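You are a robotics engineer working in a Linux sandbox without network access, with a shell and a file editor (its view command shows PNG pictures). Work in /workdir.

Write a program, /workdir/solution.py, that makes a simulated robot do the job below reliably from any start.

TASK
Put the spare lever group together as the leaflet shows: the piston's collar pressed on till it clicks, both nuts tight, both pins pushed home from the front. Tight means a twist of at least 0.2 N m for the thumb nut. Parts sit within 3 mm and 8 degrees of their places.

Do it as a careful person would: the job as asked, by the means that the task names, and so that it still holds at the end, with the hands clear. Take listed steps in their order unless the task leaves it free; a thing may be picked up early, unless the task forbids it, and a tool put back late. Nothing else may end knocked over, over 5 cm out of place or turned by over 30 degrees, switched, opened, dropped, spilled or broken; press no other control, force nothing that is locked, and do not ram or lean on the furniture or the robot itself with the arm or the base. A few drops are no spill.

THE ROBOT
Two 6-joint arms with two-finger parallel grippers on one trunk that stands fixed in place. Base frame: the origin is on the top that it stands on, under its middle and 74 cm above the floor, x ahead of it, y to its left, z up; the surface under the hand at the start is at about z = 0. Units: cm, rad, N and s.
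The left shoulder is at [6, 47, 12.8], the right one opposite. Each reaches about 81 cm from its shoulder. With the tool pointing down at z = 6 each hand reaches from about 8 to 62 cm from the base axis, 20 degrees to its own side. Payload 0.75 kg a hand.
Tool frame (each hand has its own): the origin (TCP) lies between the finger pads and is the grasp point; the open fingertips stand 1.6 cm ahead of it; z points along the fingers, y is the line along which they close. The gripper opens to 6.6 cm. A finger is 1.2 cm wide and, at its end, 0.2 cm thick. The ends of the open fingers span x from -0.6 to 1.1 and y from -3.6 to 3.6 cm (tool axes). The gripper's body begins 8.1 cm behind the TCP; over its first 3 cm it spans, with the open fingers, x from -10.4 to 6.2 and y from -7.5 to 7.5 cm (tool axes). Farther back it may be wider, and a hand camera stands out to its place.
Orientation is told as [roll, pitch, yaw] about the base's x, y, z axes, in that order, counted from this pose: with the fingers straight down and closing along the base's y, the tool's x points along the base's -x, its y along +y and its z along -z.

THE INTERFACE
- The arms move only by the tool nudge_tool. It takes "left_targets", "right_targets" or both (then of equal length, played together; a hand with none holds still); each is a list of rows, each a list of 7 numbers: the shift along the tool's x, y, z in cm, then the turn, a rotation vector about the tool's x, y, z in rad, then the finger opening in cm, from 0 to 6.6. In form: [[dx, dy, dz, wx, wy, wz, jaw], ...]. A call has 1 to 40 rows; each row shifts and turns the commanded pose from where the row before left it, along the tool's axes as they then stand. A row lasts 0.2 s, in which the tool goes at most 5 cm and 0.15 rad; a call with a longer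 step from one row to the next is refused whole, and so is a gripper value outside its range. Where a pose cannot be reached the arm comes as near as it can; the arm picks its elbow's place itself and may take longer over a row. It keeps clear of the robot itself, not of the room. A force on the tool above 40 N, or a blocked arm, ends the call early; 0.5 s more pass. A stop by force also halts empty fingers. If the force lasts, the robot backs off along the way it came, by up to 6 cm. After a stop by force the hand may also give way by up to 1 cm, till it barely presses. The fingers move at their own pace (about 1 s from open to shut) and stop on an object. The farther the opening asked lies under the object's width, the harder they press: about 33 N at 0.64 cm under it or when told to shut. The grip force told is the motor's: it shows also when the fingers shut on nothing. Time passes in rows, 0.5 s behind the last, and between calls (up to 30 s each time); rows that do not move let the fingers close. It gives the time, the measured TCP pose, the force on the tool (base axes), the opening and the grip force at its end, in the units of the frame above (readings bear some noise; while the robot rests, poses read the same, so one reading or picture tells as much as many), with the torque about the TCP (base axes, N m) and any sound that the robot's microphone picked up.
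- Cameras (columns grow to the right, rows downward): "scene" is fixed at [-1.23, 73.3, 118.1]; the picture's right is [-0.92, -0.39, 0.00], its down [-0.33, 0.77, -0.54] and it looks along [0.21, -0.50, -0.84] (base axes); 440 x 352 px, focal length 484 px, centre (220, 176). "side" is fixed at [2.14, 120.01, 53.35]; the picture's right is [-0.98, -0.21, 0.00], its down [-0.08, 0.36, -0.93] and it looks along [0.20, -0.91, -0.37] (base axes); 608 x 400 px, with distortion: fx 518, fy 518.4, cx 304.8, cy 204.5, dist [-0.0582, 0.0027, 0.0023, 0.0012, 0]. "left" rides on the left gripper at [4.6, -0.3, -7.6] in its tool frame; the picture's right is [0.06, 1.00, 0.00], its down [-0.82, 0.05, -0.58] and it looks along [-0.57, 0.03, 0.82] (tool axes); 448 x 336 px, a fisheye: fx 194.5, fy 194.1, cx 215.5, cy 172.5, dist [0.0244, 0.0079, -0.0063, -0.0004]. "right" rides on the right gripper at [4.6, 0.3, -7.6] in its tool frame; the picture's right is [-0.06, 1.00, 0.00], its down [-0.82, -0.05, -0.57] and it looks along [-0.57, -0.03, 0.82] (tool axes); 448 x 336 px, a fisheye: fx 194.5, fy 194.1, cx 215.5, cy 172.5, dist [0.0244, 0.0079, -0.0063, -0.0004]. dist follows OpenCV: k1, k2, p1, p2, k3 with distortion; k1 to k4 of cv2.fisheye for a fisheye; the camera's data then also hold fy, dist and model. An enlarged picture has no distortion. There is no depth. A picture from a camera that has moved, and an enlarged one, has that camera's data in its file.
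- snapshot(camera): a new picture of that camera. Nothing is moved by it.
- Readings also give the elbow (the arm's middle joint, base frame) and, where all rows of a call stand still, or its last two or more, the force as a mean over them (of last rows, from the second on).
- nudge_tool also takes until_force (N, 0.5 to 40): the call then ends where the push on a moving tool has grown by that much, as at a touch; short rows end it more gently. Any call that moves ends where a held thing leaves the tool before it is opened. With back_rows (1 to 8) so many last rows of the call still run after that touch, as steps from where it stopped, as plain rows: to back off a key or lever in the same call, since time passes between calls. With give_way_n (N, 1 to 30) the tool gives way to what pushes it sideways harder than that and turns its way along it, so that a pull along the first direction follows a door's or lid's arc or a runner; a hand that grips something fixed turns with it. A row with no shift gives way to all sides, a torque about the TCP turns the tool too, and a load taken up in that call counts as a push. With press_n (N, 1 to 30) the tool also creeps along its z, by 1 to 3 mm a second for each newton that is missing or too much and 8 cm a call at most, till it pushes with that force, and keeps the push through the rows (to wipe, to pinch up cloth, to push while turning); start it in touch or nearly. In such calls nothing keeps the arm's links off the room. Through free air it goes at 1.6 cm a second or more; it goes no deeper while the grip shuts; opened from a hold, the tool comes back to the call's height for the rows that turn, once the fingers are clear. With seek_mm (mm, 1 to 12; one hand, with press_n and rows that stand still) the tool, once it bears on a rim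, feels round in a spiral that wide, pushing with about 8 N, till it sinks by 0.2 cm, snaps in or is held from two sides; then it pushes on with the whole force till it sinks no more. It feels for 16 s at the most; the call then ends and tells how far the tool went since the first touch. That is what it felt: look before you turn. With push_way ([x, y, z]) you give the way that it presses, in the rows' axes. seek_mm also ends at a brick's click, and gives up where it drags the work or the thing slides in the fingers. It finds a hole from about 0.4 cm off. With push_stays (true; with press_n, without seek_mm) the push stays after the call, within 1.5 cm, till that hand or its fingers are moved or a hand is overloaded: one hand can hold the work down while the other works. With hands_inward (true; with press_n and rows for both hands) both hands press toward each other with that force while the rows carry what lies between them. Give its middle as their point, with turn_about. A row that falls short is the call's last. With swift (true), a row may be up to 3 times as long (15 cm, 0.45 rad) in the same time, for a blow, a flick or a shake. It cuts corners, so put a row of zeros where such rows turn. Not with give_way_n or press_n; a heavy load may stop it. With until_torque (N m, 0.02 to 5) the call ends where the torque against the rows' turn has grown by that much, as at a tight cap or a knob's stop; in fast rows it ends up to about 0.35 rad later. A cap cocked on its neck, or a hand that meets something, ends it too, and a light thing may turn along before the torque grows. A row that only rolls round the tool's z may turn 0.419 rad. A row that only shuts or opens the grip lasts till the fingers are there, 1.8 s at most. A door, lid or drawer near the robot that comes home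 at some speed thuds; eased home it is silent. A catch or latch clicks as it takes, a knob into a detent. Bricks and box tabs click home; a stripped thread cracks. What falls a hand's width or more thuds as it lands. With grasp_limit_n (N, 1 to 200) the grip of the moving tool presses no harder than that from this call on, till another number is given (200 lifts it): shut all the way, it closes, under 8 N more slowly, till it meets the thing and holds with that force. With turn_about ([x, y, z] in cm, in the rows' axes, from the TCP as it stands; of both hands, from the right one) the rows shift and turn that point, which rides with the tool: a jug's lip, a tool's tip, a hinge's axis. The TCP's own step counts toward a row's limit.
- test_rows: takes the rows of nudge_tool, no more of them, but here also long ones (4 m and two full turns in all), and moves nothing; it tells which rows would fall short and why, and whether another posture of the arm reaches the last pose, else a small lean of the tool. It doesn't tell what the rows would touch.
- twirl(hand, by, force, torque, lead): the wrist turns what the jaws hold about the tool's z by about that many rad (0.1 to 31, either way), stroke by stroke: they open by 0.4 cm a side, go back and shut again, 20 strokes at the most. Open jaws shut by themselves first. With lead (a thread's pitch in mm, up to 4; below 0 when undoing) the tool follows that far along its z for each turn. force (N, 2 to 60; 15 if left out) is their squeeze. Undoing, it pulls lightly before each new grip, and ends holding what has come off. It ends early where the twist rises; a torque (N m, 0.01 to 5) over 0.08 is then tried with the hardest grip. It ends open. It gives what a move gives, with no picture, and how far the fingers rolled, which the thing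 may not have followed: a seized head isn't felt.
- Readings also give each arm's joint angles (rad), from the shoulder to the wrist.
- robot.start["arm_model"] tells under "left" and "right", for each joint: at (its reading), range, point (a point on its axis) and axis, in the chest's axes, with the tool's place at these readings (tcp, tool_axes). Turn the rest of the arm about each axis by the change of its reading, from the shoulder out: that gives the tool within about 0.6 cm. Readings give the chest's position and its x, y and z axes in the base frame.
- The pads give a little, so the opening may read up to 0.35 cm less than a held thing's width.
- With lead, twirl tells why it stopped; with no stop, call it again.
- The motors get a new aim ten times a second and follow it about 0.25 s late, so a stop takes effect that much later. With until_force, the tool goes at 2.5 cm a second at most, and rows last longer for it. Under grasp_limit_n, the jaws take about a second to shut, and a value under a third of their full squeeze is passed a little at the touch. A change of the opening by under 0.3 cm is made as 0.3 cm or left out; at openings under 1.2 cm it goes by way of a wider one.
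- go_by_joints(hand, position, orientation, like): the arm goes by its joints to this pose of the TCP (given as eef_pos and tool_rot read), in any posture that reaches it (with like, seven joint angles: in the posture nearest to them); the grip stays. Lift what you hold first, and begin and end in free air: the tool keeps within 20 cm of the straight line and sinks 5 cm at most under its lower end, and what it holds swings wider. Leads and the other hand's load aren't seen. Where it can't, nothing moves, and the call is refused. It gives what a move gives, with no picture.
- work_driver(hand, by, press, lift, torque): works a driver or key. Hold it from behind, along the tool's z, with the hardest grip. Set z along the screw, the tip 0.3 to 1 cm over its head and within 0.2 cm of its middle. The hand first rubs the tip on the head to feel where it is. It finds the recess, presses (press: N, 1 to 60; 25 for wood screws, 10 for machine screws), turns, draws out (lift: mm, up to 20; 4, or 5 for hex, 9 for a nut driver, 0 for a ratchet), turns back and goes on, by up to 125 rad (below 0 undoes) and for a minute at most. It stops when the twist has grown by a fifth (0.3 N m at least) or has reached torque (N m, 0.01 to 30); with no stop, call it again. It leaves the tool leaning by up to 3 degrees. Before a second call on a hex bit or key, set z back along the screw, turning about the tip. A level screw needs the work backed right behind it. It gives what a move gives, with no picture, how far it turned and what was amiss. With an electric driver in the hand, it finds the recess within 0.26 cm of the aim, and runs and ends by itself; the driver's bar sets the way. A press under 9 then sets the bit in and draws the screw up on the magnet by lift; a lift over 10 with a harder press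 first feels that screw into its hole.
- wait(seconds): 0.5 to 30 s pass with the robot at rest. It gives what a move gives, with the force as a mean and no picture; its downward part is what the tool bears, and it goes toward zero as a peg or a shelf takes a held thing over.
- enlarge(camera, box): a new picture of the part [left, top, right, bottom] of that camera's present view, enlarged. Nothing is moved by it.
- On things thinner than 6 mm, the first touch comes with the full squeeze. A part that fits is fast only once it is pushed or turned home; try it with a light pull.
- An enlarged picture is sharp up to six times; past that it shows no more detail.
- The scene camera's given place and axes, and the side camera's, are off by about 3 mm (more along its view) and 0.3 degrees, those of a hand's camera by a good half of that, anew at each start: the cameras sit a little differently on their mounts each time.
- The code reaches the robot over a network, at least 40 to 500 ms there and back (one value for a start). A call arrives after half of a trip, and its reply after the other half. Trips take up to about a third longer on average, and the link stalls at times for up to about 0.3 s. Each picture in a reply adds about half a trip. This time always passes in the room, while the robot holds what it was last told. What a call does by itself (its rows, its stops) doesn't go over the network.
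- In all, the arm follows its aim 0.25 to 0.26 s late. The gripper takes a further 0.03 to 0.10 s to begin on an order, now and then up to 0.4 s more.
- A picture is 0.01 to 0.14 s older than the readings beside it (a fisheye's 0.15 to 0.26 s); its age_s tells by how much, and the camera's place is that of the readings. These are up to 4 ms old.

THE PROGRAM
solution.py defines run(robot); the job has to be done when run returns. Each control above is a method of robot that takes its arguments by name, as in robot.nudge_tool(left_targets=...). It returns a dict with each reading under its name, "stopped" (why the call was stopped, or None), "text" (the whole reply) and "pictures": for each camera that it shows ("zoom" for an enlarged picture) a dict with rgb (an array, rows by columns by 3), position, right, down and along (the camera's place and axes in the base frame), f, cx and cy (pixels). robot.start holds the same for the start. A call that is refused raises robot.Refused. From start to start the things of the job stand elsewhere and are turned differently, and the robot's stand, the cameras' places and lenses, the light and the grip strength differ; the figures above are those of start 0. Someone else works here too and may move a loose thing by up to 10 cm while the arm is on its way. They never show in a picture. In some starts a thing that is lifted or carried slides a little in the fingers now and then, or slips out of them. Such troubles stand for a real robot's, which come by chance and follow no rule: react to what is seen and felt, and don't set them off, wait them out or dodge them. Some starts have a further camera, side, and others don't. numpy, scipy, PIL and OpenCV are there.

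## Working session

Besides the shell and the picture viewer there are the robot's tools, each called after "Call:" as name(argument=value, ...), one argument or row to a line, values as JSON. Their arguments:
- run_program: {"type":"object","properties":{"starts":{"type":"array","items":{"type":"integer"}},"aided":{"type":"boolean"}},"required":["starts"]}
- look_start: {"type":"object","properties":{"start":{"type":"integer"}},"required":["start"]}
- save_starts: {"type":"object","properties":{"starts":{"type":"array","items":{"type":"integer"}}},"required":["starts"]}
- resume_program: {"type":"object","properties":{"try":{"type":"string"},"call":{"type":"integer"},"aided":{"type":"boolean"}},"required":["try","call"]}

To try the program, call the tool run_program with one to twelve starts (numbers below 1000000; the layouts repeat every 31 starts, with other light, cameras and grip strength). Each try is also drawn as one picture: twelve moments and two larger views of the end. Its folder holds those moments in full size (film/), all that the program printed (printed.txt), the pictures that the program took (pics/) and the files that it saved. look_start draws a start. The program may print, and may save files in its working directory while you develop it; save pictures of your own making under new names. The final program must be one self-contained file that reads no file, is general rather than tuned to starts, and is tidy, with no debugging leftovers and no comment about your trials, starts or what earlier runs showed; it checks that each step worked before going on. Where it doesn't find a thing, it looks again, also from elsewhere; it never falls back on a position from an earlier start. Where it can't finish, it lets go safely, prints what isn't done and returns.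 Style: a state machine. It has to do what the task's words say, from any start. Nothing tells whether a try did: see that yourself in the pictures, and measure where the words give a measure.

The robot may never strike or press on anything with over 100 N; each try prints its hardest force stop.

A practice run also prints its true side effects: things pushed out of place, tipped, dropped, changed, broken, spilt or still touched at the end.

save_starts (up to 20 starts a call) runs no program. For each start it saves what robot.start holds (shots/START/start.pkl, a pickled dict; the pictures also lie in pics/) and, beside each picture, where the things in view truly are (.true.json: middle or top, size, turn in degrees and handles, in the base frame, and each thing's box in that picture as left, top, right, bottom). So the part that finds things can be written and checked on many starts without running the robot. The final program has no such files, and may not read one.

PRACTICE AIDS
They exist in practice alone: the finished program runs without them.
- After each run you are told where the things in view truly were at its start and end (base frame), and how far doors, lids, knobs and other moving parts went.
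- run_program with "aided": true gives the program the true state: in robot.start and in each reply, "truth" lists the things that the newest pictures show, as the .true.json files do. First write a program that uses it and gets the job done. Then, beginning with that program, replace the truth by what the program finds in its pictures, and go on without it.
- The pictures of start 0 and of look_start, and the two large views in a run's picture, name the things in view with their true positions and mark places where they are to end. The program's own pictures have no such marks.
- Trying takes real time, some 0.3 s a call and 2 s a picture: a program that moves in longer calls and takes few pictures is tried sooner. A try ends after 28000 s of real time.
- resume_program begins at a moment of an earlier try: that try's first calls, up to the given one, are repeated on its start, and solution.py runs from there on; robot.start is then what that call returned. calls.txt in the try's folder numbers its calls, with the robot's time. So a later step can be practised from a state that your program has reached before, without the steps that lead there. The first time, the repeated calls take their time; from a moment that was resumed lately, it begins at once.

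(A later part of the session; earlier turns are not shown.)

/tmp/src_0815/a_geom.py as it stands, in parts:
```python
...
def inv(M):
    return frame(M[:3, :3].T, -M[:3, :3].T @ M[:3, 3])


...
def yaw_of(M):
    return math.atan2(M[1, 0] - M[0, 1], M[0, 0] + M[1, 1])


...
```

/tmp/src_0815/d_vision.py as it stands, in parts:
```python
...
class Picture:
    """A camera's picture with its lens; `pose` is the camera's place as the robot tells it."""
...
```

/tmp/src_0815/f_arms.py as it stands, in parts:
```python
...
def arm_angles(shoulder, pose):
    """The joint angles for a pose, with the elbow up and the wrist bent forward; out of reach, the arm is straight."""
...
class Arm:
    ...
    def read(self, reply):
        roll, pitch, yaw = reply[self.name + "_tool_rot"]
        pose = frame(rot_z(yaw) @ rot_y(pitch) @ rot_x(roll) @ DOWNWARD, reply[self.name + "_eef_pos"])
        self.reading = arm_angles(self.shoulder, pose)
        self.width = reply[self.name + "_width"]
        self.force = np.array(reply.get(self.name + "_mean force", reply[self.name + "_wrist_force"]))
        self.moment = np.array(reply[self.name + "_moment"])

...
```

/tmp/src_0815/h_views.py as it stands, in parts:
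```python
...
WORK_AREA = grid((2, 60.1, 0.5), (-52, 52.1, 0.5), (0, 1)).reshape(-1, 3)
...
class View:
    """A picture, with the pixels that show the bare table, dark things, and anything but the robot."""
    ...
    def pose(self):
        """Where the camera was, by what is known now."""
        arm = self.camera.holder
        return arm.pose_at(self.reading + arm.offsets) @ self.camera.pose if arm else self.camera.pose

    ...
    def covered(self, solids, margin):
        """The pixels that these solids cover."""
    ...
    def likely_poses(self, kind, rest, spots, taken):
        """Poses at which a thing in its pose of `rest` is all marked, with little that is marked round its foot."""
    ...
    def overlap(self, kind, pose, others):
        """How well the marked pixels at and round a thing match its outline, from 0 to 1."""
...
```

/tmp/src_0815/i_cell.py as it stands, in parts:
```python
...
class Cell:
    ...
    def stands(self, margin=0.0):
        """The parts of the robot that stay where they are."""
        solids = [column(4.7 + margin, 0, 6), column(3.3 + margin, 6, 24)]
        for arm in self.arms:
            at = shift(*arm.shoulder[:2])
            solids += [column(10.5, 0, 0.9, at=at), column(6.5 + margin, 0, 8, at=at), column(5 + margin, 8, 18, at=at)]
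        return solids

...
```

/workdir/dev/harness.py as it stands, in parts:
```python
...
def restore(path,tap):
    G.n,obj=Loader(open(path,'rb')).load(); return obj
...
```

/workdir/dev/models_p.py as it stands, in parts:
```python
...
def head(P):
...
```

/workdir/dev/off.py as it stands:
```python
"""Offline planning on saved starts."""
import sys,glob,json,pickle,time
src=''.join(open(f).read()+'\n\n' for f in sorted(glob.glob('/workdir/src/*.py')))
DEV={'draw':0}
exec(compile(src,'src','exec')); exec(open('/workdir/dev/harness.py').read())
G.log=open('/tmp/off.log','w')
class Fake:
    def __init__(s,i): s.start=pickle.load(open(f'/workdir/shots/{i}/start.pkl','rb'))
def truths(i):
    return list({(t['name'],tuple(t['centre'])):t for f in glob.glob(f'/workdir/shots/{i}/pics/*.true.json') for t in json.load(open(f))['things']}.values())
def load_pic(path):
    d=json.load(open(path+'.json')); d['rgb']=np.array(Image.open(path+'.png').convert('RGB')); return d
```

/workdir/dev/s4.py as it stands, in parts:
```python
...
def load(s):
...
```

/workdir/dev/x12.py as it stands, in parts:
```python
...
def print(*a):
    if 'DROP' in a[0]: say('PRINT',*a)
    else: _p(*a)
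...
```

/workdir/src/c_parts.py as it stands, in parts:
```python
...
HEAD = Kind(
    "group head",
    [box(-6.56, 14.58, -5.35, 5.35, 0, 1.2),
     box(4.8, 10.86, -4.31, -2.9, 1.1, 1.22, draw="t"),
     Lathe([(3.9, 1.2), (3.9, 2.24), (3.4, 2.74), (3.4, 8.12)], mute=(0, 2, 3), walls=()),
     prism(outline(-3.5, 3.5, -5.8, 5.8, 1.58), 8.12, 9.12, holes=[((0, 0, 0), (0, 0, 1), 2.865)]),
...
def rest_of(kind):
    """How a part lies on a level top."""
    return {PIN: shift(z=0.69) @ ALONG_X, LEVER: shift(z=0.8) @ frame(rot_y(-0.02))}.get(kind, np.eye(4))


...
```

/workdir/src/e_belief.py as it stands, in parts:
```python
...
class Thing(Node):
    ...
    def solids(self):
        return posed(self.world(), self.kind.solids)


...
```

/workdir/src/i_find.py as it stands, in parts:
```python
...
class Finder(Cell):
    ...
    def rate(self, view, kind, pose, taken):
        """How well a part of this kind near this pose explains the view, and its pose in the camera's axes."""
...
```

View /tmp/m.png

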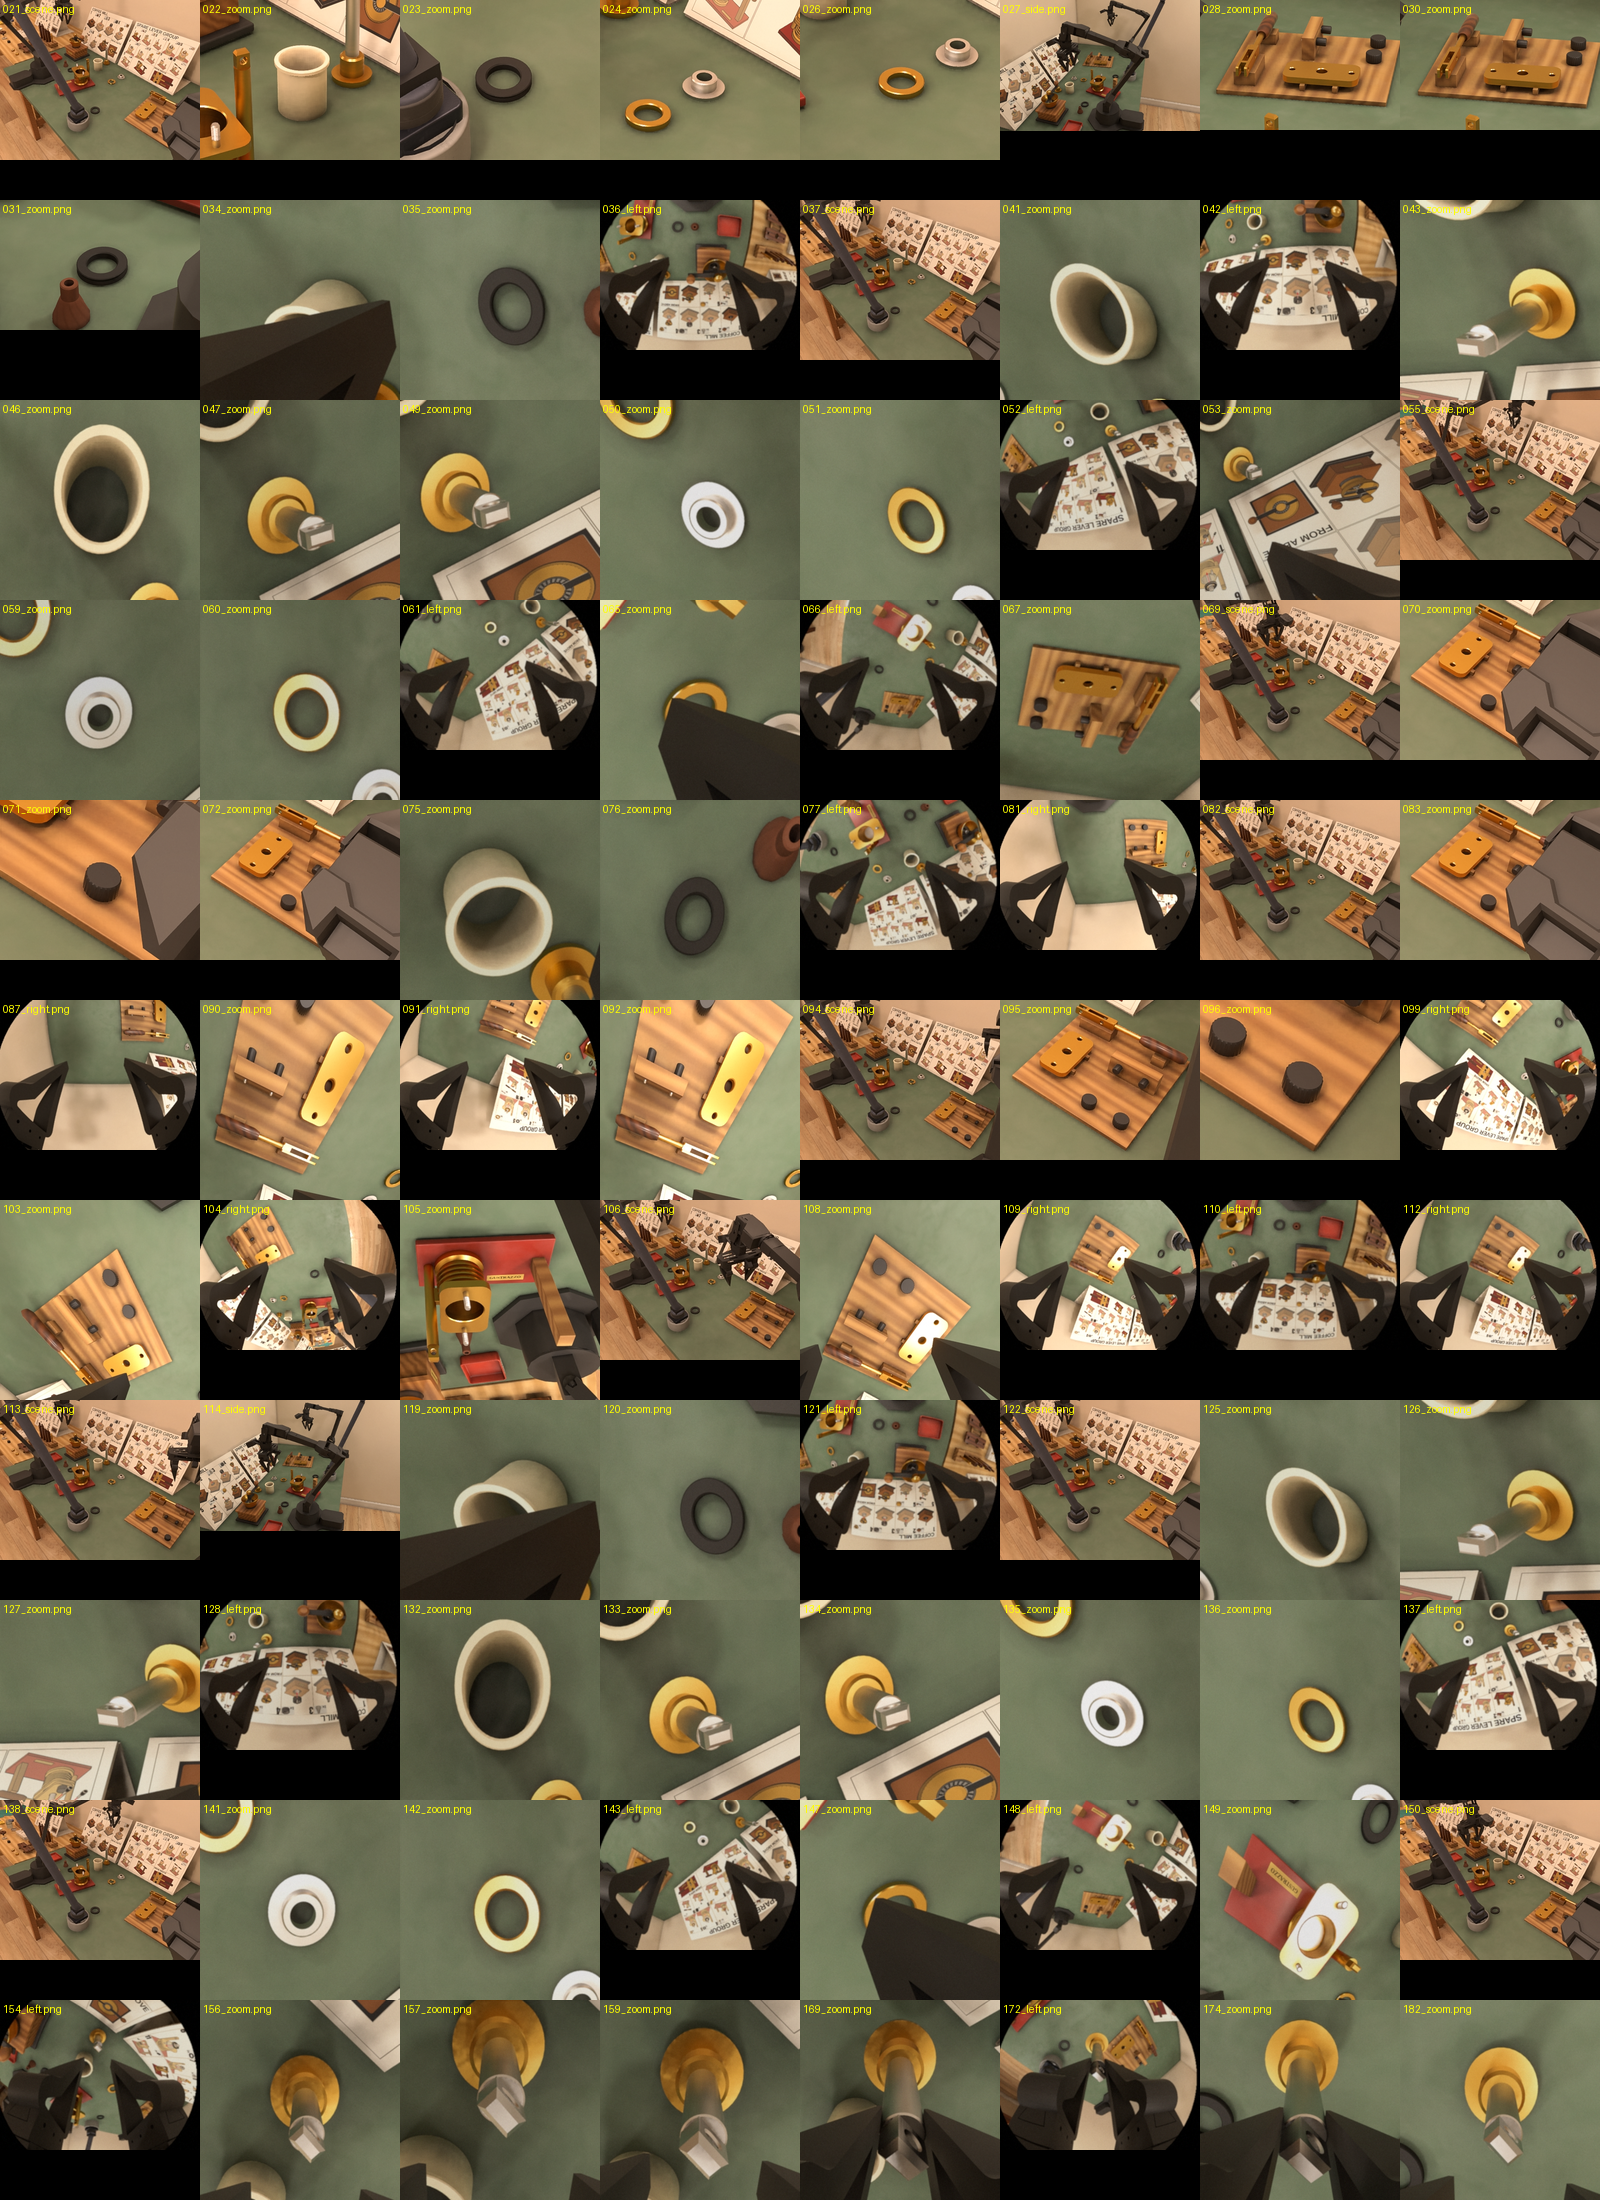

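```bash
cd /workdir && grep -n "head" runs/092_start1022/log.txt | head -8 | cut -c1-200; cat src/e_belief.py; sed -n 1,60p src/f_arms.py
```

```text
24:  17   27.7    seen_at_haunt(scene,group head)
26:  17   27.7    spot(scene,group head,_)
83:  23   27.7    seen_at_haunt(side,group head)
85:  23   27.7    spot(side,group head,_)
115:  30   50.4    seen_at_haunt(left,group head)
117:  30   50.4    spot(left,group head,_)
128:  31   50.4    seen_at_haunt(scene,group head)
130:  31   50.4    spot(scene,group head,_)
# ---------------------------------------------------------------- what is believed about poses

def spread(across, up, tilt, turn):
    """A pose's covariance from the standard deviations of its shifts and turns."""
    return np.diag([across, across, up, tilt, tilt, turn]) ** 2


def lever_to(point, origin):
    """Takes a shift and a turn about `origin` to the shift of `point` and that turn."""
    A = np.eye(6)
    A[:3, 3:] = -skew(point - origin)
    return A


def in_axes(R):
    return np.kron(np.eye(2), R)


class Belief:
    """One Kalman filter over the arms' joint offsets, the cameras' mounts and the poses of the things."""

    def __init__(self):
        self.members, self.cov = [], np.zeros((0, 0))

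    def enrol(self, member):
        self.members.append(member)
        self.cov = np.pad(self.cov, (0, 6))
        return slice(len(self.cov) - 6, len(self.cov))

    def restart(self, member, cov):
        self.cov[member.slot] = self.cov[:, member.slot] = 0
        self.loosen(member, cov)

    def loosen(self, member, cov):
        self.cov[member.slot, member.slot] += cov

    def expect(self, camera, thing, size):
        """The thing's pose in the camera's axes, the covariance of that, and its slopes by the filter's state."""
        C, M = camera.world(), thing.world()
        slopes = in_axes(C[:3, :3].T) @ (thing.slopes(M[:3, 3]) - camera.slopes(M[:3, 3]))
        guess = inv(C) @ M
        wobble = lever_to(guess[:3, 3], np.zeros(3))
        noise = wobble @ spread(0.015, 0.015, 0.001, 0.001) @ wobble.T + np.diag([0.02] * 3 + [0.025 / size] * 3) ** 2
        return guess, slopes @ self.cov @ slopes.T + noise, slopes

    def learn(self, expected, fit):
        """Take in a fit that was made with the expected pose and its covariance as the prior."""
        guess, cov, slopes = expected
        gain = self.cov @ slopes.T
        step = gain @ np.linalg.solve(cov, gap(guess, fit.pose))
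        self.cov -= gain @ np.linalg.solve(np.eye(6) + fit.info @ cov, fit.info) @ gain.T
        self.cov = (self.cov + self.cov.T) / 2
        for member in self.members:
            member.correct(step[member.slot])


class Node:
    """Something with an uncertain pose in its holder's frame, or in the base frame if it has no holder."""

    def __init__(self, belief, pose, cov, holder=None):
        self.belief, self.slot = belief, belief.enrol(self)
        self.put(pose, cov, holder)

    def put(self, pose, cov, holder=None):
        self.pose, self.holder = pose, holder
        self.belief.restart(self, cov)

    def world(self):
        return self.holder.world() @ self.pose if self.holder else self.pose

    def slopes(self, point):
        """How a point that rides on this node shifts and turns for a step of the filter's state."""
        slopes = self.holder.slopes(point) if self.holder else np.zeros((6, len(self.belief.cov)))
        axes = self.holder.world()[:3, :3] if self.holder else EYE
        slopes[:, self.slot] += lever_to(point, self.world()[:3, 3]) @ in_axes(axes)
        return slopes

    def correct(self, step):
        self.pose = nudged(self.pose, step)


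class Thing(Node):
    """A part, lost until it is put somewhere; `berth` is the place that it has to be drawn out of, if any."""

    def __init__(self, belief, kind):
        super().__init__(belief, np.eye(4), np.zeros((6, 6)))
        self.kind, self.found, self.haunts, self.taken_from, self.may_have_fallen = kind, False, [], None, False

    def put(self, pose, cov, holder=None, berth=None):
        super().put(pose, cov, holder)
        self.found, self.berth = True, berth

    def whereabouts(self):
        return self.pose, self.holder, self.berth

    def lose(self, haunts=None):
        """The thing has to be looked for, first at its `haunts`, or else in its berth and where it was."""
        seated = [(self.berth.pose, self.berth.holder, self.berth)] if self.berth else []
        self.found, self.haunts = False, haunts or seated + [self.whereabouts()]

    @property
    def lost(self):
        return not self.found or isinstance(self.holder, Thing) and self.holder.lost

    @property
    def astray(self):
        return self.may_have_fallen and not self.berth

    @property
    def placed(self):
        return bool(self.found or self.haunts) and (not isinstance(self.holder, Thing) or self.holder.placed)

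    def body(self):
        squashed = self.kind is SEAL and isinstance(self.holder, Arm) and self.holder.grip_width > 3
        return seal_body(self.holder.width) if squashed else self.kind.body

    def points(self):
        return carry(self.world(), self.kind.points)

    def surroundings(self, margin):
        return (self.points()[::5, None] + margin * CUBE).reshape(-1, 3)

    def middle(self):
        return carry(self.world(), self.kind.middle)

    def solids(self):
        return posed(self.world(), self.kind.solids)


class Camera(Node):
    """A camera, fixed or on a hand; `lens` is its picture from the start."""

    def __init__(self, belief, name, data, arm=None):
        self.name, self.lens, self.table_hue = name, Picture(data), None
        if arm:
            super().__init__(belief, inv(arm.world()) @ self.lens.pose, spread(0.2, 0.17, 0.003, 0.003), arm)
        else:
            super().__init__(belief, self.lens.pose, spread(0.4, 0.5, 0.006, 0.006))


# ---------------------------------------------------------------- the arms

UPPER_ARM, ELBOW_SET, FOREARM, HAND = 30.585, 0.1961, 30.0, 19.97
JOINT_LOW = np.array([-2.9, -1.6, ELBOW_SET + 0.44, -2.9, 0.3, -2.9])
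JOINT_HIGH = np.array([2.9, 1.14, 2.9, 2.9, 2.12, 2.9])
JOINT_SLACK = np.array([0.1, 0.06, 0.16, 0.1, 0.06, 0.1])  # what is left beyond the limits that plans keep to
ELBOW_OUTWARD, WRIST_FROM_WAIST = 11.0, 10.0
SHOULDER_LIFTS = 144.0  # kg cm


def arm_frames(shoulder, q):
    """The tool's pose for these joint angles, with a point on each joint's axis and that axis."""
    waist = rot_z(q[0])
    forearm = waist @ rot_y(q[1] + q[2])
    elbow = shoulder + waist @ rot_y(q[1] + ELBOW_SET)[:, 2] * UPPER_ARM
    wrist = elbow + forearm[:, 2] * FOREARM
    rolled = forearm @ rot_z(q[3])
    R = rolled @ rot_y(q[4]) @ rot_z(q[5])
    return (frame(R, wrist + R[:, 2] * HAND), [shoulder, shoulder, elbow, wrist, wrist, wrist],
            [UP, waist[:, 1], waist[:, 1], forearm[:, 2], rolled[:, 1], R[:, 2]])


def arm_angles(shoulder, pose):
    """The joint angles for a pose, with the elbow up and the wrist bent forward; out of reach, the arm is straight."""
    x, y, z = pose[:3, 3] - pose[:3, 2] * HAND - shoulder
    c = (x * x + y * y + z * z - UPPER_ARM ** 2 - FOREARM ** 2) / (2 * UPPER_ARM * FOREARM)
    bend = math.acos(min(1.0, max(-1.0, c)))
    waist = math.atan2(y, x)
    rise = math.atan2(math.hypot(x, y), z) - math.atan2(FOREARM * math.sin(bend), UPPER_ARM + FOREARM * math.cos(bend))
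    N = (rot_z(waist) @ rot_y(rise + bend)).T @ pose[:3, :3]
    return np.array([waist, rise - ELBOW_SET, bend + ELBOW_SET, math.atan2(N[1, 2], N[0, 2]),
                     math.acos(min(1.0, max(-1.0, N[2, 2]))), math.atan2(N[2, 1], -N[2, 0])])


def wrist_reach(q):
    return UPPER_ARM * math.sin(q[1] + ELBOW_SET) + FOREARM * math.sin(q[1] + q[2])


def usual_band(q):
    """How far friction lets each joint trail its aim; at the shoulder that grows with the weight that it bears."""
    return np.radians([0.14, 0.21 + 0.0194 * wrist_reach(q), 0.43, 0.13, 0.22, 0.16])


class Arm:
    """An arm whose joints stand off their readings by `offsets`, and trail their `aim` by `friction` usual bands."""

    USUAL_SAG = np.radians([0.2, 0.4, 0.4, 0.2, 0.3, 0.2])

    def __init__(self, name, start, belief):
        self.name, self.belief = name, belief
        self.shoulder = np.round(start["chest position"], 1) + start["arm_model"][name]["point"][1]
        self.offsets, self.slot = np.zeros(6), belief.enrol(self)
        belief.restart(self, np.diag([0.02, 0.015, 0.02, 0.045, 0.035, 0.035]) ** 2)
        self.jaw, self.held, self.grip_width, self.lane, self.payload = JAW_MAX, None, 0.0, UP, 0.0
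        self.read(start)
        self.friction, self.drag_cov = np.ones(6), np.zeros((12, 12))
        self.drag_cov[6:, 6:] = np.diag([0.2, 0.08, 0.2, 0.2, 0.2, 0.2]) ** 2 + 0.1 ** 2
        self.forget_aim()
        self.camera = Camera(belief, name, start["pictures"][name], self)
        self.fingers = Node(belief, np.eye(4), spread(0.03, 0.03, 0.004, 0.004), self)
```

```bash
cd /workdir && cat > dev/hd.py <<'EOF'
exec(open('/workdir/dev/off.py').read())
import json
job=restore('/workdir/runs/092_start1022/ck_00.pkl',None); cell=job.cell; head=job.head
true=head.pose.copy(); print('head',true[:3,3],math.degrees(yaw_of(true)))
head.found=False
R='/workdir/runs/091_start1022/pics/'
mount={a.name:None for a in cell.arms}
for a in cell.arms:
    d=load_pic(R+'000_'+a.name); P=Picture(d)
    st=pickle.load(open('/workdir/runs/092_start1022/calls.pkl','rb'))
    print(type(st),len(st)) if a.name=='left' else 0
for name in sys.argv[1:]:
    d=load_pic(R+name); pic=Picture(d); cn=name.split('_')[1]
    cam=next(c for c in [a.camera for a in cell.arms]+cell.fixed_cameras if c.name==cn)
    if cam.holder:
        arm=cam.holder
        tool=pic.pose@inv(cam.pose); q=arm_angles(arm.shoulder,tool); arm.reading=q; arm.width=6.6
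    for zero in (0,1):
        keep=[a.offsets.copy() for a in cell.arms]
        if zero:
            for a in cell.arms: a.offsets=a.offsets*0
        cell.picture=lambda *a,**k:pic
        view=View(pic,cam,cell.stands())
        known=cell.solids([t for t in cell.things if t.lost]); taken=view.covered(known,0)
        poses=view.likely_poses(HEAD,rest_of(HEAD),WORK_AREA,taken)
        print(name,'zero' if zero else 'known',[((p[:2,3]-true[:2,3]).round(1).tolist(),round(math.degrees(yaw_of(p@inv(true)))),round(cell.rate(view,HEAD,p,taken)[0],2)) for p in poses],'| true',round(cell.rate(view,HEAD,true,taken)[0],2),'overlap',round(view.overlap(HEAD,true,taken),2))
        for a,k in zip(cell.arms,keep): a.offsets=k
print([np.degrees(a.offsets) for a in cell.arms])
EOF
python3 dev/hd.py 066_left 148_left 077_left 104_right 021_scene 036_left
```

```text
head [17.97 23.17  0.01] 166.13003083437596
<class 'list'> 241
066_left known [([36.5, 11.8], -160, np.float64(0.25)), ([36.0, 5.3], -171, np.float64(0.19)), ([0.5, 1.3], 11, np.float64(0.51)), ([-8.0, 1.8], -166, np.float64(0.09)), ([36.5, 10.3], -69, np.float64(0.18)), ([34.5, 9.8], 138, np.float64(0.13)), ([42.0, 11.3], 17, np.float64(0.24)), ([40.5, 11.3], 149, np.float64(0.2))] | true 0.5 overlap 0.85
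066_left zero [([34.5, 11.3], -160, np.float64(0.15)), ([0.0, 0.8], 11, np.float64(0.5)), ([-7.5, 0.8], -166, np.float64(0.1)), ([34.5, 11.3], 143, np.float64(0.15)), ([42.0, 12.8], 23, np.float64(0.23)), ([33.5, 14.8], -120, np.float64(0.11)), ([35.5, 10.8], -74, np.float64(0.21)), ([39.5, 13.3], 155, np.float64(0.18))] | true 0.5 overlap 0.84
148_left known [([36.5, 11.8], -160, np.float64(0.26)), ([37.5, 5.3], -171, np.float64(0.19)), ([1.0, 1.8], 11, np.float64(0.51)), ([-8.0, 1.8], -166, np.float64(0.1)), ([36.5, 10.3], -69, np.float64(0.21)), ([34.5, 9.8], 138, np.float64(0.14)), ([42.0, 12.8], 23, np.float64(0.16)), ([40.5, 11.3], 149, np.float64(0.19))] | true 0.51 overlap 0.86
148_left zero [([34.5, 11.3], -160, np.float64(0.15)), ([38.0, 14.8], -137, np.float64(0.14)), ([-7.5, 0.8], -166, np.float64(0.12)), ([1.0, 1.8], 17, np.float64(0.52)), ([41.0, 13.3], 23, np.float64(0.2)), ([32.5, 10.8], 126, np.float64(0.13)), ([34.0, 15.3], 149, np.float64(0.19)), ([35.0, 14.8], -52, np.float64(0.17))] | true 0.51 overlap 0.85
077_left known [([19.5, 27.8], -126, np.float64(0.09)), ([37.5, -5.2], 97, np.float64(0.17)), ([16.0, 28.8], -92, np.float64(0.11)), ([37.0, -13.2], -86, np.float64(0.2)), ([35.5, -7.2], 155, np.float64(0.13)), ([35.5, -2.7], 178, np.float64(0.11)), ([35.5, -14.7], 172, np.float64(0.1)), ([35.5, -22.2], 172, np.float64(0.12))] | true 0.55 overlap 0.9
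077_left zero [([19.5, 27.8], -126, np.float64(0.09)), ([14.5, 28.8], -97, np.float64(0.08)), ([39.5, -3.2], 97, np.float64(0.15)), ([38.5, -11.7], -86, np.float64(0.19)), ([37.0, -4.2], 160, np.float64(0.13)), ([37.5, -12.7], 178, np.float64(0.11)), ([39.0, -0.7], -166, np.float64(0.22)), ([38.0, -19.7], 178, np.float64(0.12))] | true 0.55 overlap 0.82
104_right known [([1.0, 0.3], -92, np.float64(0.15)), ([0.5, 8.8], 103, np.float64(0.18)), ([-1.5, 0.8], -46, np.float64(0.13)), ([7.5, 21.8], 29, np.float64(0.16)), ([34.5, 9.8], -137, np.float64(0.21)), ([31.5, 12.8], -46, np.float64(0.14)), ([3.5, 8.8], 46, np.float64(0.11)), ([0.5, -0.2], 0, np.float64(0.46))] | true 0.45 overlap 0.81
104_right zero [([1.5, 2.3], -92, np.float64(0.16)), ([0.5, 10.3], 103, np.float64(0.18)), ([-3.0, 2.3], -69, np.float64(0.17)), ([34.5, 11.3], -137, np.float64(0.19)), ([33.5, 16.3], -46, np.float64(0.16)), ([0.5, 1.3], -23, np.float64(0.46)), ([3.0, 9.8], 40, np.float64(0.17)), ([-4.5, 5.3], -126, np.float64(0.14))] | true 0.46 overlap 0.75
021_scene known [([38.0, -37.7], -155, np.float64(0.14)), ([20.5, 25.8], -115, np.float64(0.14)), ([36.0, -35.2], -80, np.float64(0.18)), ([36.5, -25.7], 97, np.float64(0.17)), ([17.5, 28.8], 172, np.float64(0.12)), ([38.0, -36.2], -23, np.float64(0.1)), ([37.5, 11.3], 57, np.float64(0.19)), ([36.0, -32.2], -149, np.float64(0.21))] | true 0.4 overlap 0.84
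021_scene zero [([38.0, -37.7], -155, np.float64(0.14)), ([20.5, 25.8], -115, np.float64(0.14)), ([36.0, -35.2], -80, np.float64(0.18)), ([36.5, -25.7], 97, np.float64(0.17)), ([17.5, 28.8], 172, np.float64(0.12)), ([38.0, -36.2], -23, np.float64(0.1)), ([37.5, 11.3], 57, np.float64(0.19)), ([36.0, -32.2], -149, np.float64(0.21))] | true 0.4 overlap 0.84
036_left known [([16.5, 27.8], -160, np.float64(0.15)), ([21.5, 28.3], -86, np.float64(0.12)), ([-2.0, 1.8], 103, np.float64(0.16)), ([26.5, 28.8], 11, np.float64(0.15)), ([38.0, 17.8], -166, np.float64(0.13)), ([41.5, 24.3], 40, np.float64(0.1)), ([34.0, 21.3], -137, np.float64(0.08)), ([-2.5, -7.7], -92, np.float64(0.13))] | true 0.47 overlap 0.87
036_left zero [([19.0, 28.8], -149, np.float64(0.13)), ([0.5, 1.3], 103, np.float64(0.19)), ([37.5, 18.8], -177, np.float64(0.13)), ([27.5, 28.3], -17, np.float64(0.11)), ([1.0, -8.7], -86, np.float64(0.17)), ([20.5, 28.8], -69, np.float64(0.16)), ([36.0, 21.8], -137, np.float64(0.09)), ([42.0, 26.3], 46, np.float64(0.1))] | true 0.47 overlap 0.8
[array([-0.03,  0.21, -0.21,  0.14,  0.73,  3.9 ]), array([ 0.29,  0.45, -0.33, -0.09,  0.99,  0.88])]
```

```bash
cd /workdir && cat dev/slips.py; python3 dev/slips.py 2>&1 | tail -60 | cut -c1-200
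```

```text
import glob,re,sys
for d in sorted(glob.glob('runs/0[4-9]*_start*')):
    try: L=open(d+'/log.txt',errors='replace').read().split('\n')
    except: continue
    if any('DROPPED' in l for l in L): continue
    for i,l in enumerate(L):
        if 'nudge' in l and 'held thing left' in l:
            st=next((x for x in L[i::-1] if 'STATE' in x),'')
            tr=next((x for x in L[i:] if 'TRACE' in x),'')
            if 'pull_up' in tr or 'tighten' in st: continue
            m=re.search(r'nudge (\w) (\d+).*pos \[(.*?)\].*row (\d+)',l)
            if not m: continue
            t=float(l.split()[1]); 
            g=[x for x in L[:i] if 'grasp_limit_n' in x and 'nudge' in x][-1]; tg=float(g.split()[1])
            nxt=next((x for x in L[i:] if re.search(r'STATE (fetch|check|give_up)',x)),'')
            print(d[5:],st.split('|')[1][:26].ljust(26),f'row {m.group(4)}/{m.group(2)}'.ljust(10),m.group(3).split(),f'dt {t-tg:.0f}',tr.split('TRACE')[-1][:60].split(' < ')[2:4],'thud' if 'thud' in l else '', 'calls',int(nxt.split()[0])-int(l.split()[0]) if nxt else None)
043_start12  put the spacer ring on    row 7/9    ['23.72', '10.35', '17.07'] dt 4 []  calls 4
045_start13  put the second seal on    row 18/33  ['36.17', '26.59', '21.18'] dt 7 [] thud calls 12
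045_start3  put the liner in          row 7/7    ['37.51', '19.14', '9.54'] dt 3 []  calls 5
046_start12  put the cover on          row 18/28  ['24.83', '-2.98', '20.51'] dt 6 []  calls 9
047_start10  put the collar on         row 11/18  ['34.81', '20.79', '20.54'] dt 5 [] thud calls 8
047_start5  put the spacer ring on    row 11/40  ['26.14', '30.37', '22.36'] dt 6 [] thud calls 5
047_start7  put the spacer ring on    row 4/21   ['24.15', '10.39', '11.75'] dt 5 []  calls 7
048_start11  put the piston in         row 4/4    ['36.76', '10.28', '18.68'] dt 34 ['step', 'ease']  calls 3
048_start11  put the first seal on     row 4/4    ['36.63', '10.2', '20.35'] dt 13 ['travel', 'approach']  calls 5
048_start16  put the first seal on     row 5/5    ['22.8', '15.25', '4.93'] dt 2 ['take', 'fetch']  calls 5
048_start21  put the cover on          row 11/23  ['15.27', '-7.89', '9.5'] dt 4 ['take', 'fetch']  calls 5
049_start13  put the liner in          row 8/40   ['16.78', '6.4', '23.15'] dt 5 ['travel', 'approach'] thud calls 265
049_start15  put the spacer ring on    row 6/25   ['31.3', '16.19', '15.64'] dt 5 ['travel', 'approach']  calls 8
049_start21  put the cover on          row 9/26   ['33.69', '-15.66', '20.09'] dt 5 ['travel', 'approach'] thud calls 6
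054_start66  put the spacer ring on    row 15/15  ['34.07', '11.65', '21.72'] dt 6 ['travel', 'approach']  calls 334
055_start102  put the spacer ring on    row 5/17   ['48.17', '-1.54', '16.41'] dt 5 ['travel', 'approach']  calls 10
055_start102  put the collar on         row 5/5    ['37.23', '8.63', '5.22'] dt 2 ['take', 'fetch']  calls 7
056_start111  put the lever on          row 5/23   ['39.13', '-24.12', '16.84'] dt 4 ['travel', 'approach']  calls 9
056_start112  put the second seal on    row 5/5    ['15.53', '30.29', '4.8'] dt 2 ['take', 'fetch']  calls 6
056_start112  put the cover on          row 5/5    ['26.74', '-20.38', '6.42'] dt 2 ['take', 'fetch']  calls 8
056_start123  put the lever on          row 5/40   ['40.36', '-16.53', '14.63'] dt 5 ['travel', 'approach']  calls 9
058_start147  put the cover on          row 8/30   ['29.7', '-25.11', '20.07'] dt 5 ['travel', 'approach'] thud calls 8
058_start147  put the cover on          row 7/36   ['17.79', '1.55', '18.67'] dt 5 ['travel', 'approach']  calls 6
058_start149  put the piston in         row 4/22   ['16.24', '-4.86', '22.08'] dt 4 ['travel', 'approach']  calls 13
058_start149  put the piston in         row 9/11   ['15.51', '-4.42', '18.79'] dt 19 ['travel', 'approach'] thud calls 11
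058_start150  put the cover on          row 5/5    ['27.04', '-18.21', '6.91'] dt 2 ['take', 'fetch']  calls 8
060_start155  put the collar on         row 6/22   ['34.91', '24.82', '15.1'] dt 5 ['travel', 'approach']  calls 6
060_start155  put the cover on          row 5/5    ['31.26', '-17.61', '6.83'] dt 2 ['take', 'fetch']  calls 8
060_start182  put the collar on         row 5/5    ['30.89', '12.75', '5.21'] dt 2 ['take', 'fetch']  calls 6
060_start182  put the cover on          row 5/5    ['28.01', '-17.44', '5.97'] dt 2 ['take', 'fetch']  calls 8
063_start204  put the piston in         row 5/11   ['34.12', '7.53', '28.63'] dt 14 ['step', 'settle']  calls 8
064_start222  put the spacer ring on    row 11/40  ['26.22', '30.29', '22.56'] dt 6 ['travel', 'approach'] thud calls 7
066_start228  put the lever on          row 7/7    ['39.14', '-26.63', '8.35'] dt 2 ['take', 'fetch']  calls 8
066_start229  put the piston in         row 7/7    ['45.87', '31.31', '16.72'] dt 2 ['take', 'fetch']  calls 6
066_start231  put the collar on         row 7/25   ['45.02', '15.55', '18.26'] dt 6 ['travel', 'approach']  calls 16
086_start267  put the liner in          row 8/19   ['39.1', '29.1', '24.26'] dt 5 ['travel', 'approach'] thud calls 58
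092_start1028  put the spacer ring on    row 11/40  ['26.14', '30.24', '22.5'] dt 5 ['travel', 'approach'] thud calls 7
```

```bash
cd /workdir; cat dev/x12.py
```

```text
# rehearsal on top of x7: the fingers let each part go once or twice on its real way
_attempt=Cell.attempt
G.drops={}; G.rng=None; G.job=None; G.ndrop=0
def attempt(self,arm,rows,**o):
    th=arm.held; job=G.job
    if (th and job and th.kind not in (NUT,PIN) and len(rows)>=12 and not o and G.carrying and job.move.place is job.step.place
            and G.drops.get(id(th),0)<DEV.get('times',1) and th.kind.name in DEV.get('kinds',th.kind.name)):
        G.drops[id(th)]=G.drops.get(id(th),0)+1; G.ndrop+=1
        k=int(G.rng.integers(5,min(len(rows)-2,DEV.get('late',24))))
        jaw=min(6.6,arm.grip_width+0.5)
        rows=[(r+[arm.jaw])[:7] for r in rows[:k-2]]+[r[:6]+[jaw] for r in rows[k-2:k+1]]+[STILL+[0.0]]*6
        _attempt(self,arm,rows); arm.forget_aim(); job.step.troubles-=1; G.nt=0
        say('DROPPED',th.kind.name,k,arm.world()[:3,3]); G.fell=th; G.fell_at=G.n
        return 'DROP'
    return _attempt(self,arm,rows,**o)
Cell.attempt=attempt
G.carrying=False; G.fell=None
_approach=Hands.approach
def approach(self,arm,goal):
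    G.carrying=bool(arm.held)
    try: return _approach(self,arm,goal)
    finally: G.carrying=False
Hands.approach=approach
_search=Job.search
def search(self):
    try: return _search(self)
    finally:
        if G.fell:
            ts=[t for t in truth_list(G.last or {}) if NAMES.get(t['name']) is G.fell.kind]
            say('FELL',G.fell.kind.name,'found' if G.fell.found else 'LOST','calls',G.n-G.fell_at,[(t['centre'],t['tilt'],carry(inv(self.head.world()),t['centre']).round(1).tolist()) for t in ts])
            G.fell=None
Job.search=search
_p=print
def print(*a):
    if 'DROP' in a[0]: say('PRINT',*a)
    else: _p(*a)
_run=Job.run
def job_run(self):
    G.job=self; G.rng=np.random.default_rng(int(abs(self.cell.robot.start['left_eef_pos'][0])*1000)+DEV.get('seed',0))
    self.steps=[s for s in self.steps if s.thing.kind not in (NUT,PIN)]
    _run(self); _print('drops',G.ndrop)
Job.run=job_run
```

```bash
cd /workdir && df -h . | tail -1; ls runs/*/ck_00.pkl | wc -l; ls -d runs/06[3-6]*/pics | wc -l; ls runs/063_start200 | head -5; ls runs/063_start200/pics | head -30 | tr '\n' ' '; sed -n 1,60p src/c_parts.py
```

```text
/dev/vda        252G   34G   48G  42% /
187
37
calls.pkl
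calls.txt
ck_00.pkl
ck_01.pkl
ck_02.pkl
000_left.json 000_left.png 000_right.json 000_right.png 000_scene.json 000_scene.png 000_side.json 000_side.png 003_zoom.json 003_zoom.png 006_zoom.json 006_zoom.png 008_zoom.json 008_zoom.png 012_zoom.json 012_zoom.png 014_zoom.json 014_zoom.png 016_zoom.json 016_zoom.png 017_scene.json 017_scene.png 018_zoom.json 018_zoom.png 019_zoom.json 019_zoom.png 020_zoom.json 020_zoom.png 022_zoom.json 022_zoom.png # ---------------------------------------------------------------- solids, for keeping clear

def block(x0, x1, y0, y1, z0, z1, corner=0.0, hole=0.0, at=np.eye(4)):
    """A solid: its pose, and its half sizes, corner radius and the radius of a hole along its z."""
    middle = shift((x0 + x1) / 2, (y0 + y1) / 2, (z0 + z1) / 2)
    return at @ middle, np.array([(x1 - x0) / 2, (y1 - y0) / 2, (z1 - z0) / 2, corner, hole])


def column(r, z0, z1, hole=0.0, at=np.eye(4)):
    return block(-r, r, -r, r, z0, z1, r, hole, at)


def posed(pose, solids):
    return [(pose @ at, size) for at, size in solids]


def skin(corners, spacing):
    """Points on the sides of a solid given by two matching loops of corners, and on its ends."""
    low, high = (np.array(c, float) for c in corners)
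    levels = np.linspace(0, 1, int(math.ceil(np.linalg.norm(high - low, axis=1).max() / spacing)) + 1)
    points = []
    for t in levels:
        ring = low + (high - low) * t
        for a, b in zip(ring, np.roll(ring, -1, 0)):
            points.append(np.linspace(a, b, int(math.ceil(norm(b - a) / spacing + 1e-6)), endpoint=False))
    for ring in (low, high):
        n = int(math.ceil(max(norm(ring[1] - ring[0]), norm(ring[2] - ring[1])) / spacing)) + 1
        points += [np.linspace(a, b, n)[1:-1] for a, b in
                   zip(np.linspace(ring[0], ring[1], n)[1:-1], np.linspace(ring[3], ring[2], n)[1:-1])]
    return np.vstack(points)


def solid_skin(solid, spacing):
    at, (x, y, z, corner, hole) = solid
    points = skin([[(a, b, h) for a, b in outline(-x, x, -y, y)] for h in (-z, z)], spacing)
    core = np.clip(points[:, :2], [corner - x, corner - y], [x - corner, y - corner])
    off = points[:, :2] - core
    points[:, :2] = core + off * np.minimum(1, corner / (np.linalg.norm(off, axis=1, keepdims=True) + 1e-9))
    return carry(at, points[np.hypot(points[:, 0], points[:, 1]) >= hole])


class Room:
    """Solids, the table and other clutter, with the distance from points to the nearest of them."""

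    def __init__(self, solids, clutter=None, table=True):
        self.back = np.array([inv(at)[:3] for at, _ in solids]).reshape(-1, 3, 4)
        self.size = np.array([size for _, size in solids]).reshape(-1, 5)
        self.clutter, self.table = clutter, table

    def distance(self, points, within=6.0):
        nearest = np.minimum(points[:, 2], within) if self.table else np.full(len(points), within)
        if self.clutter:
            nearest = np.minimum(nearest, self.clutter.distance(points))
        middle = (points.min(0) + points.max(0)) / 2
        span = norm(points.max(0) - middle) + within
        near = np.linalg.norm(np.maximum(np.abs(self.back @ np.r_[middle, 1]) - self.size[:, :3], 0), axis=1) < span
        if near.any():
            local = np.abs(self.back[near, :, :3] @ points.T + self.back[near, :, 3:])
            x, y, z, corner, hole = self.size[near].T[:, :, None]
            across = outside(local[:, 0] - x + corner, local[:, 1] - y + corner) - corner
```

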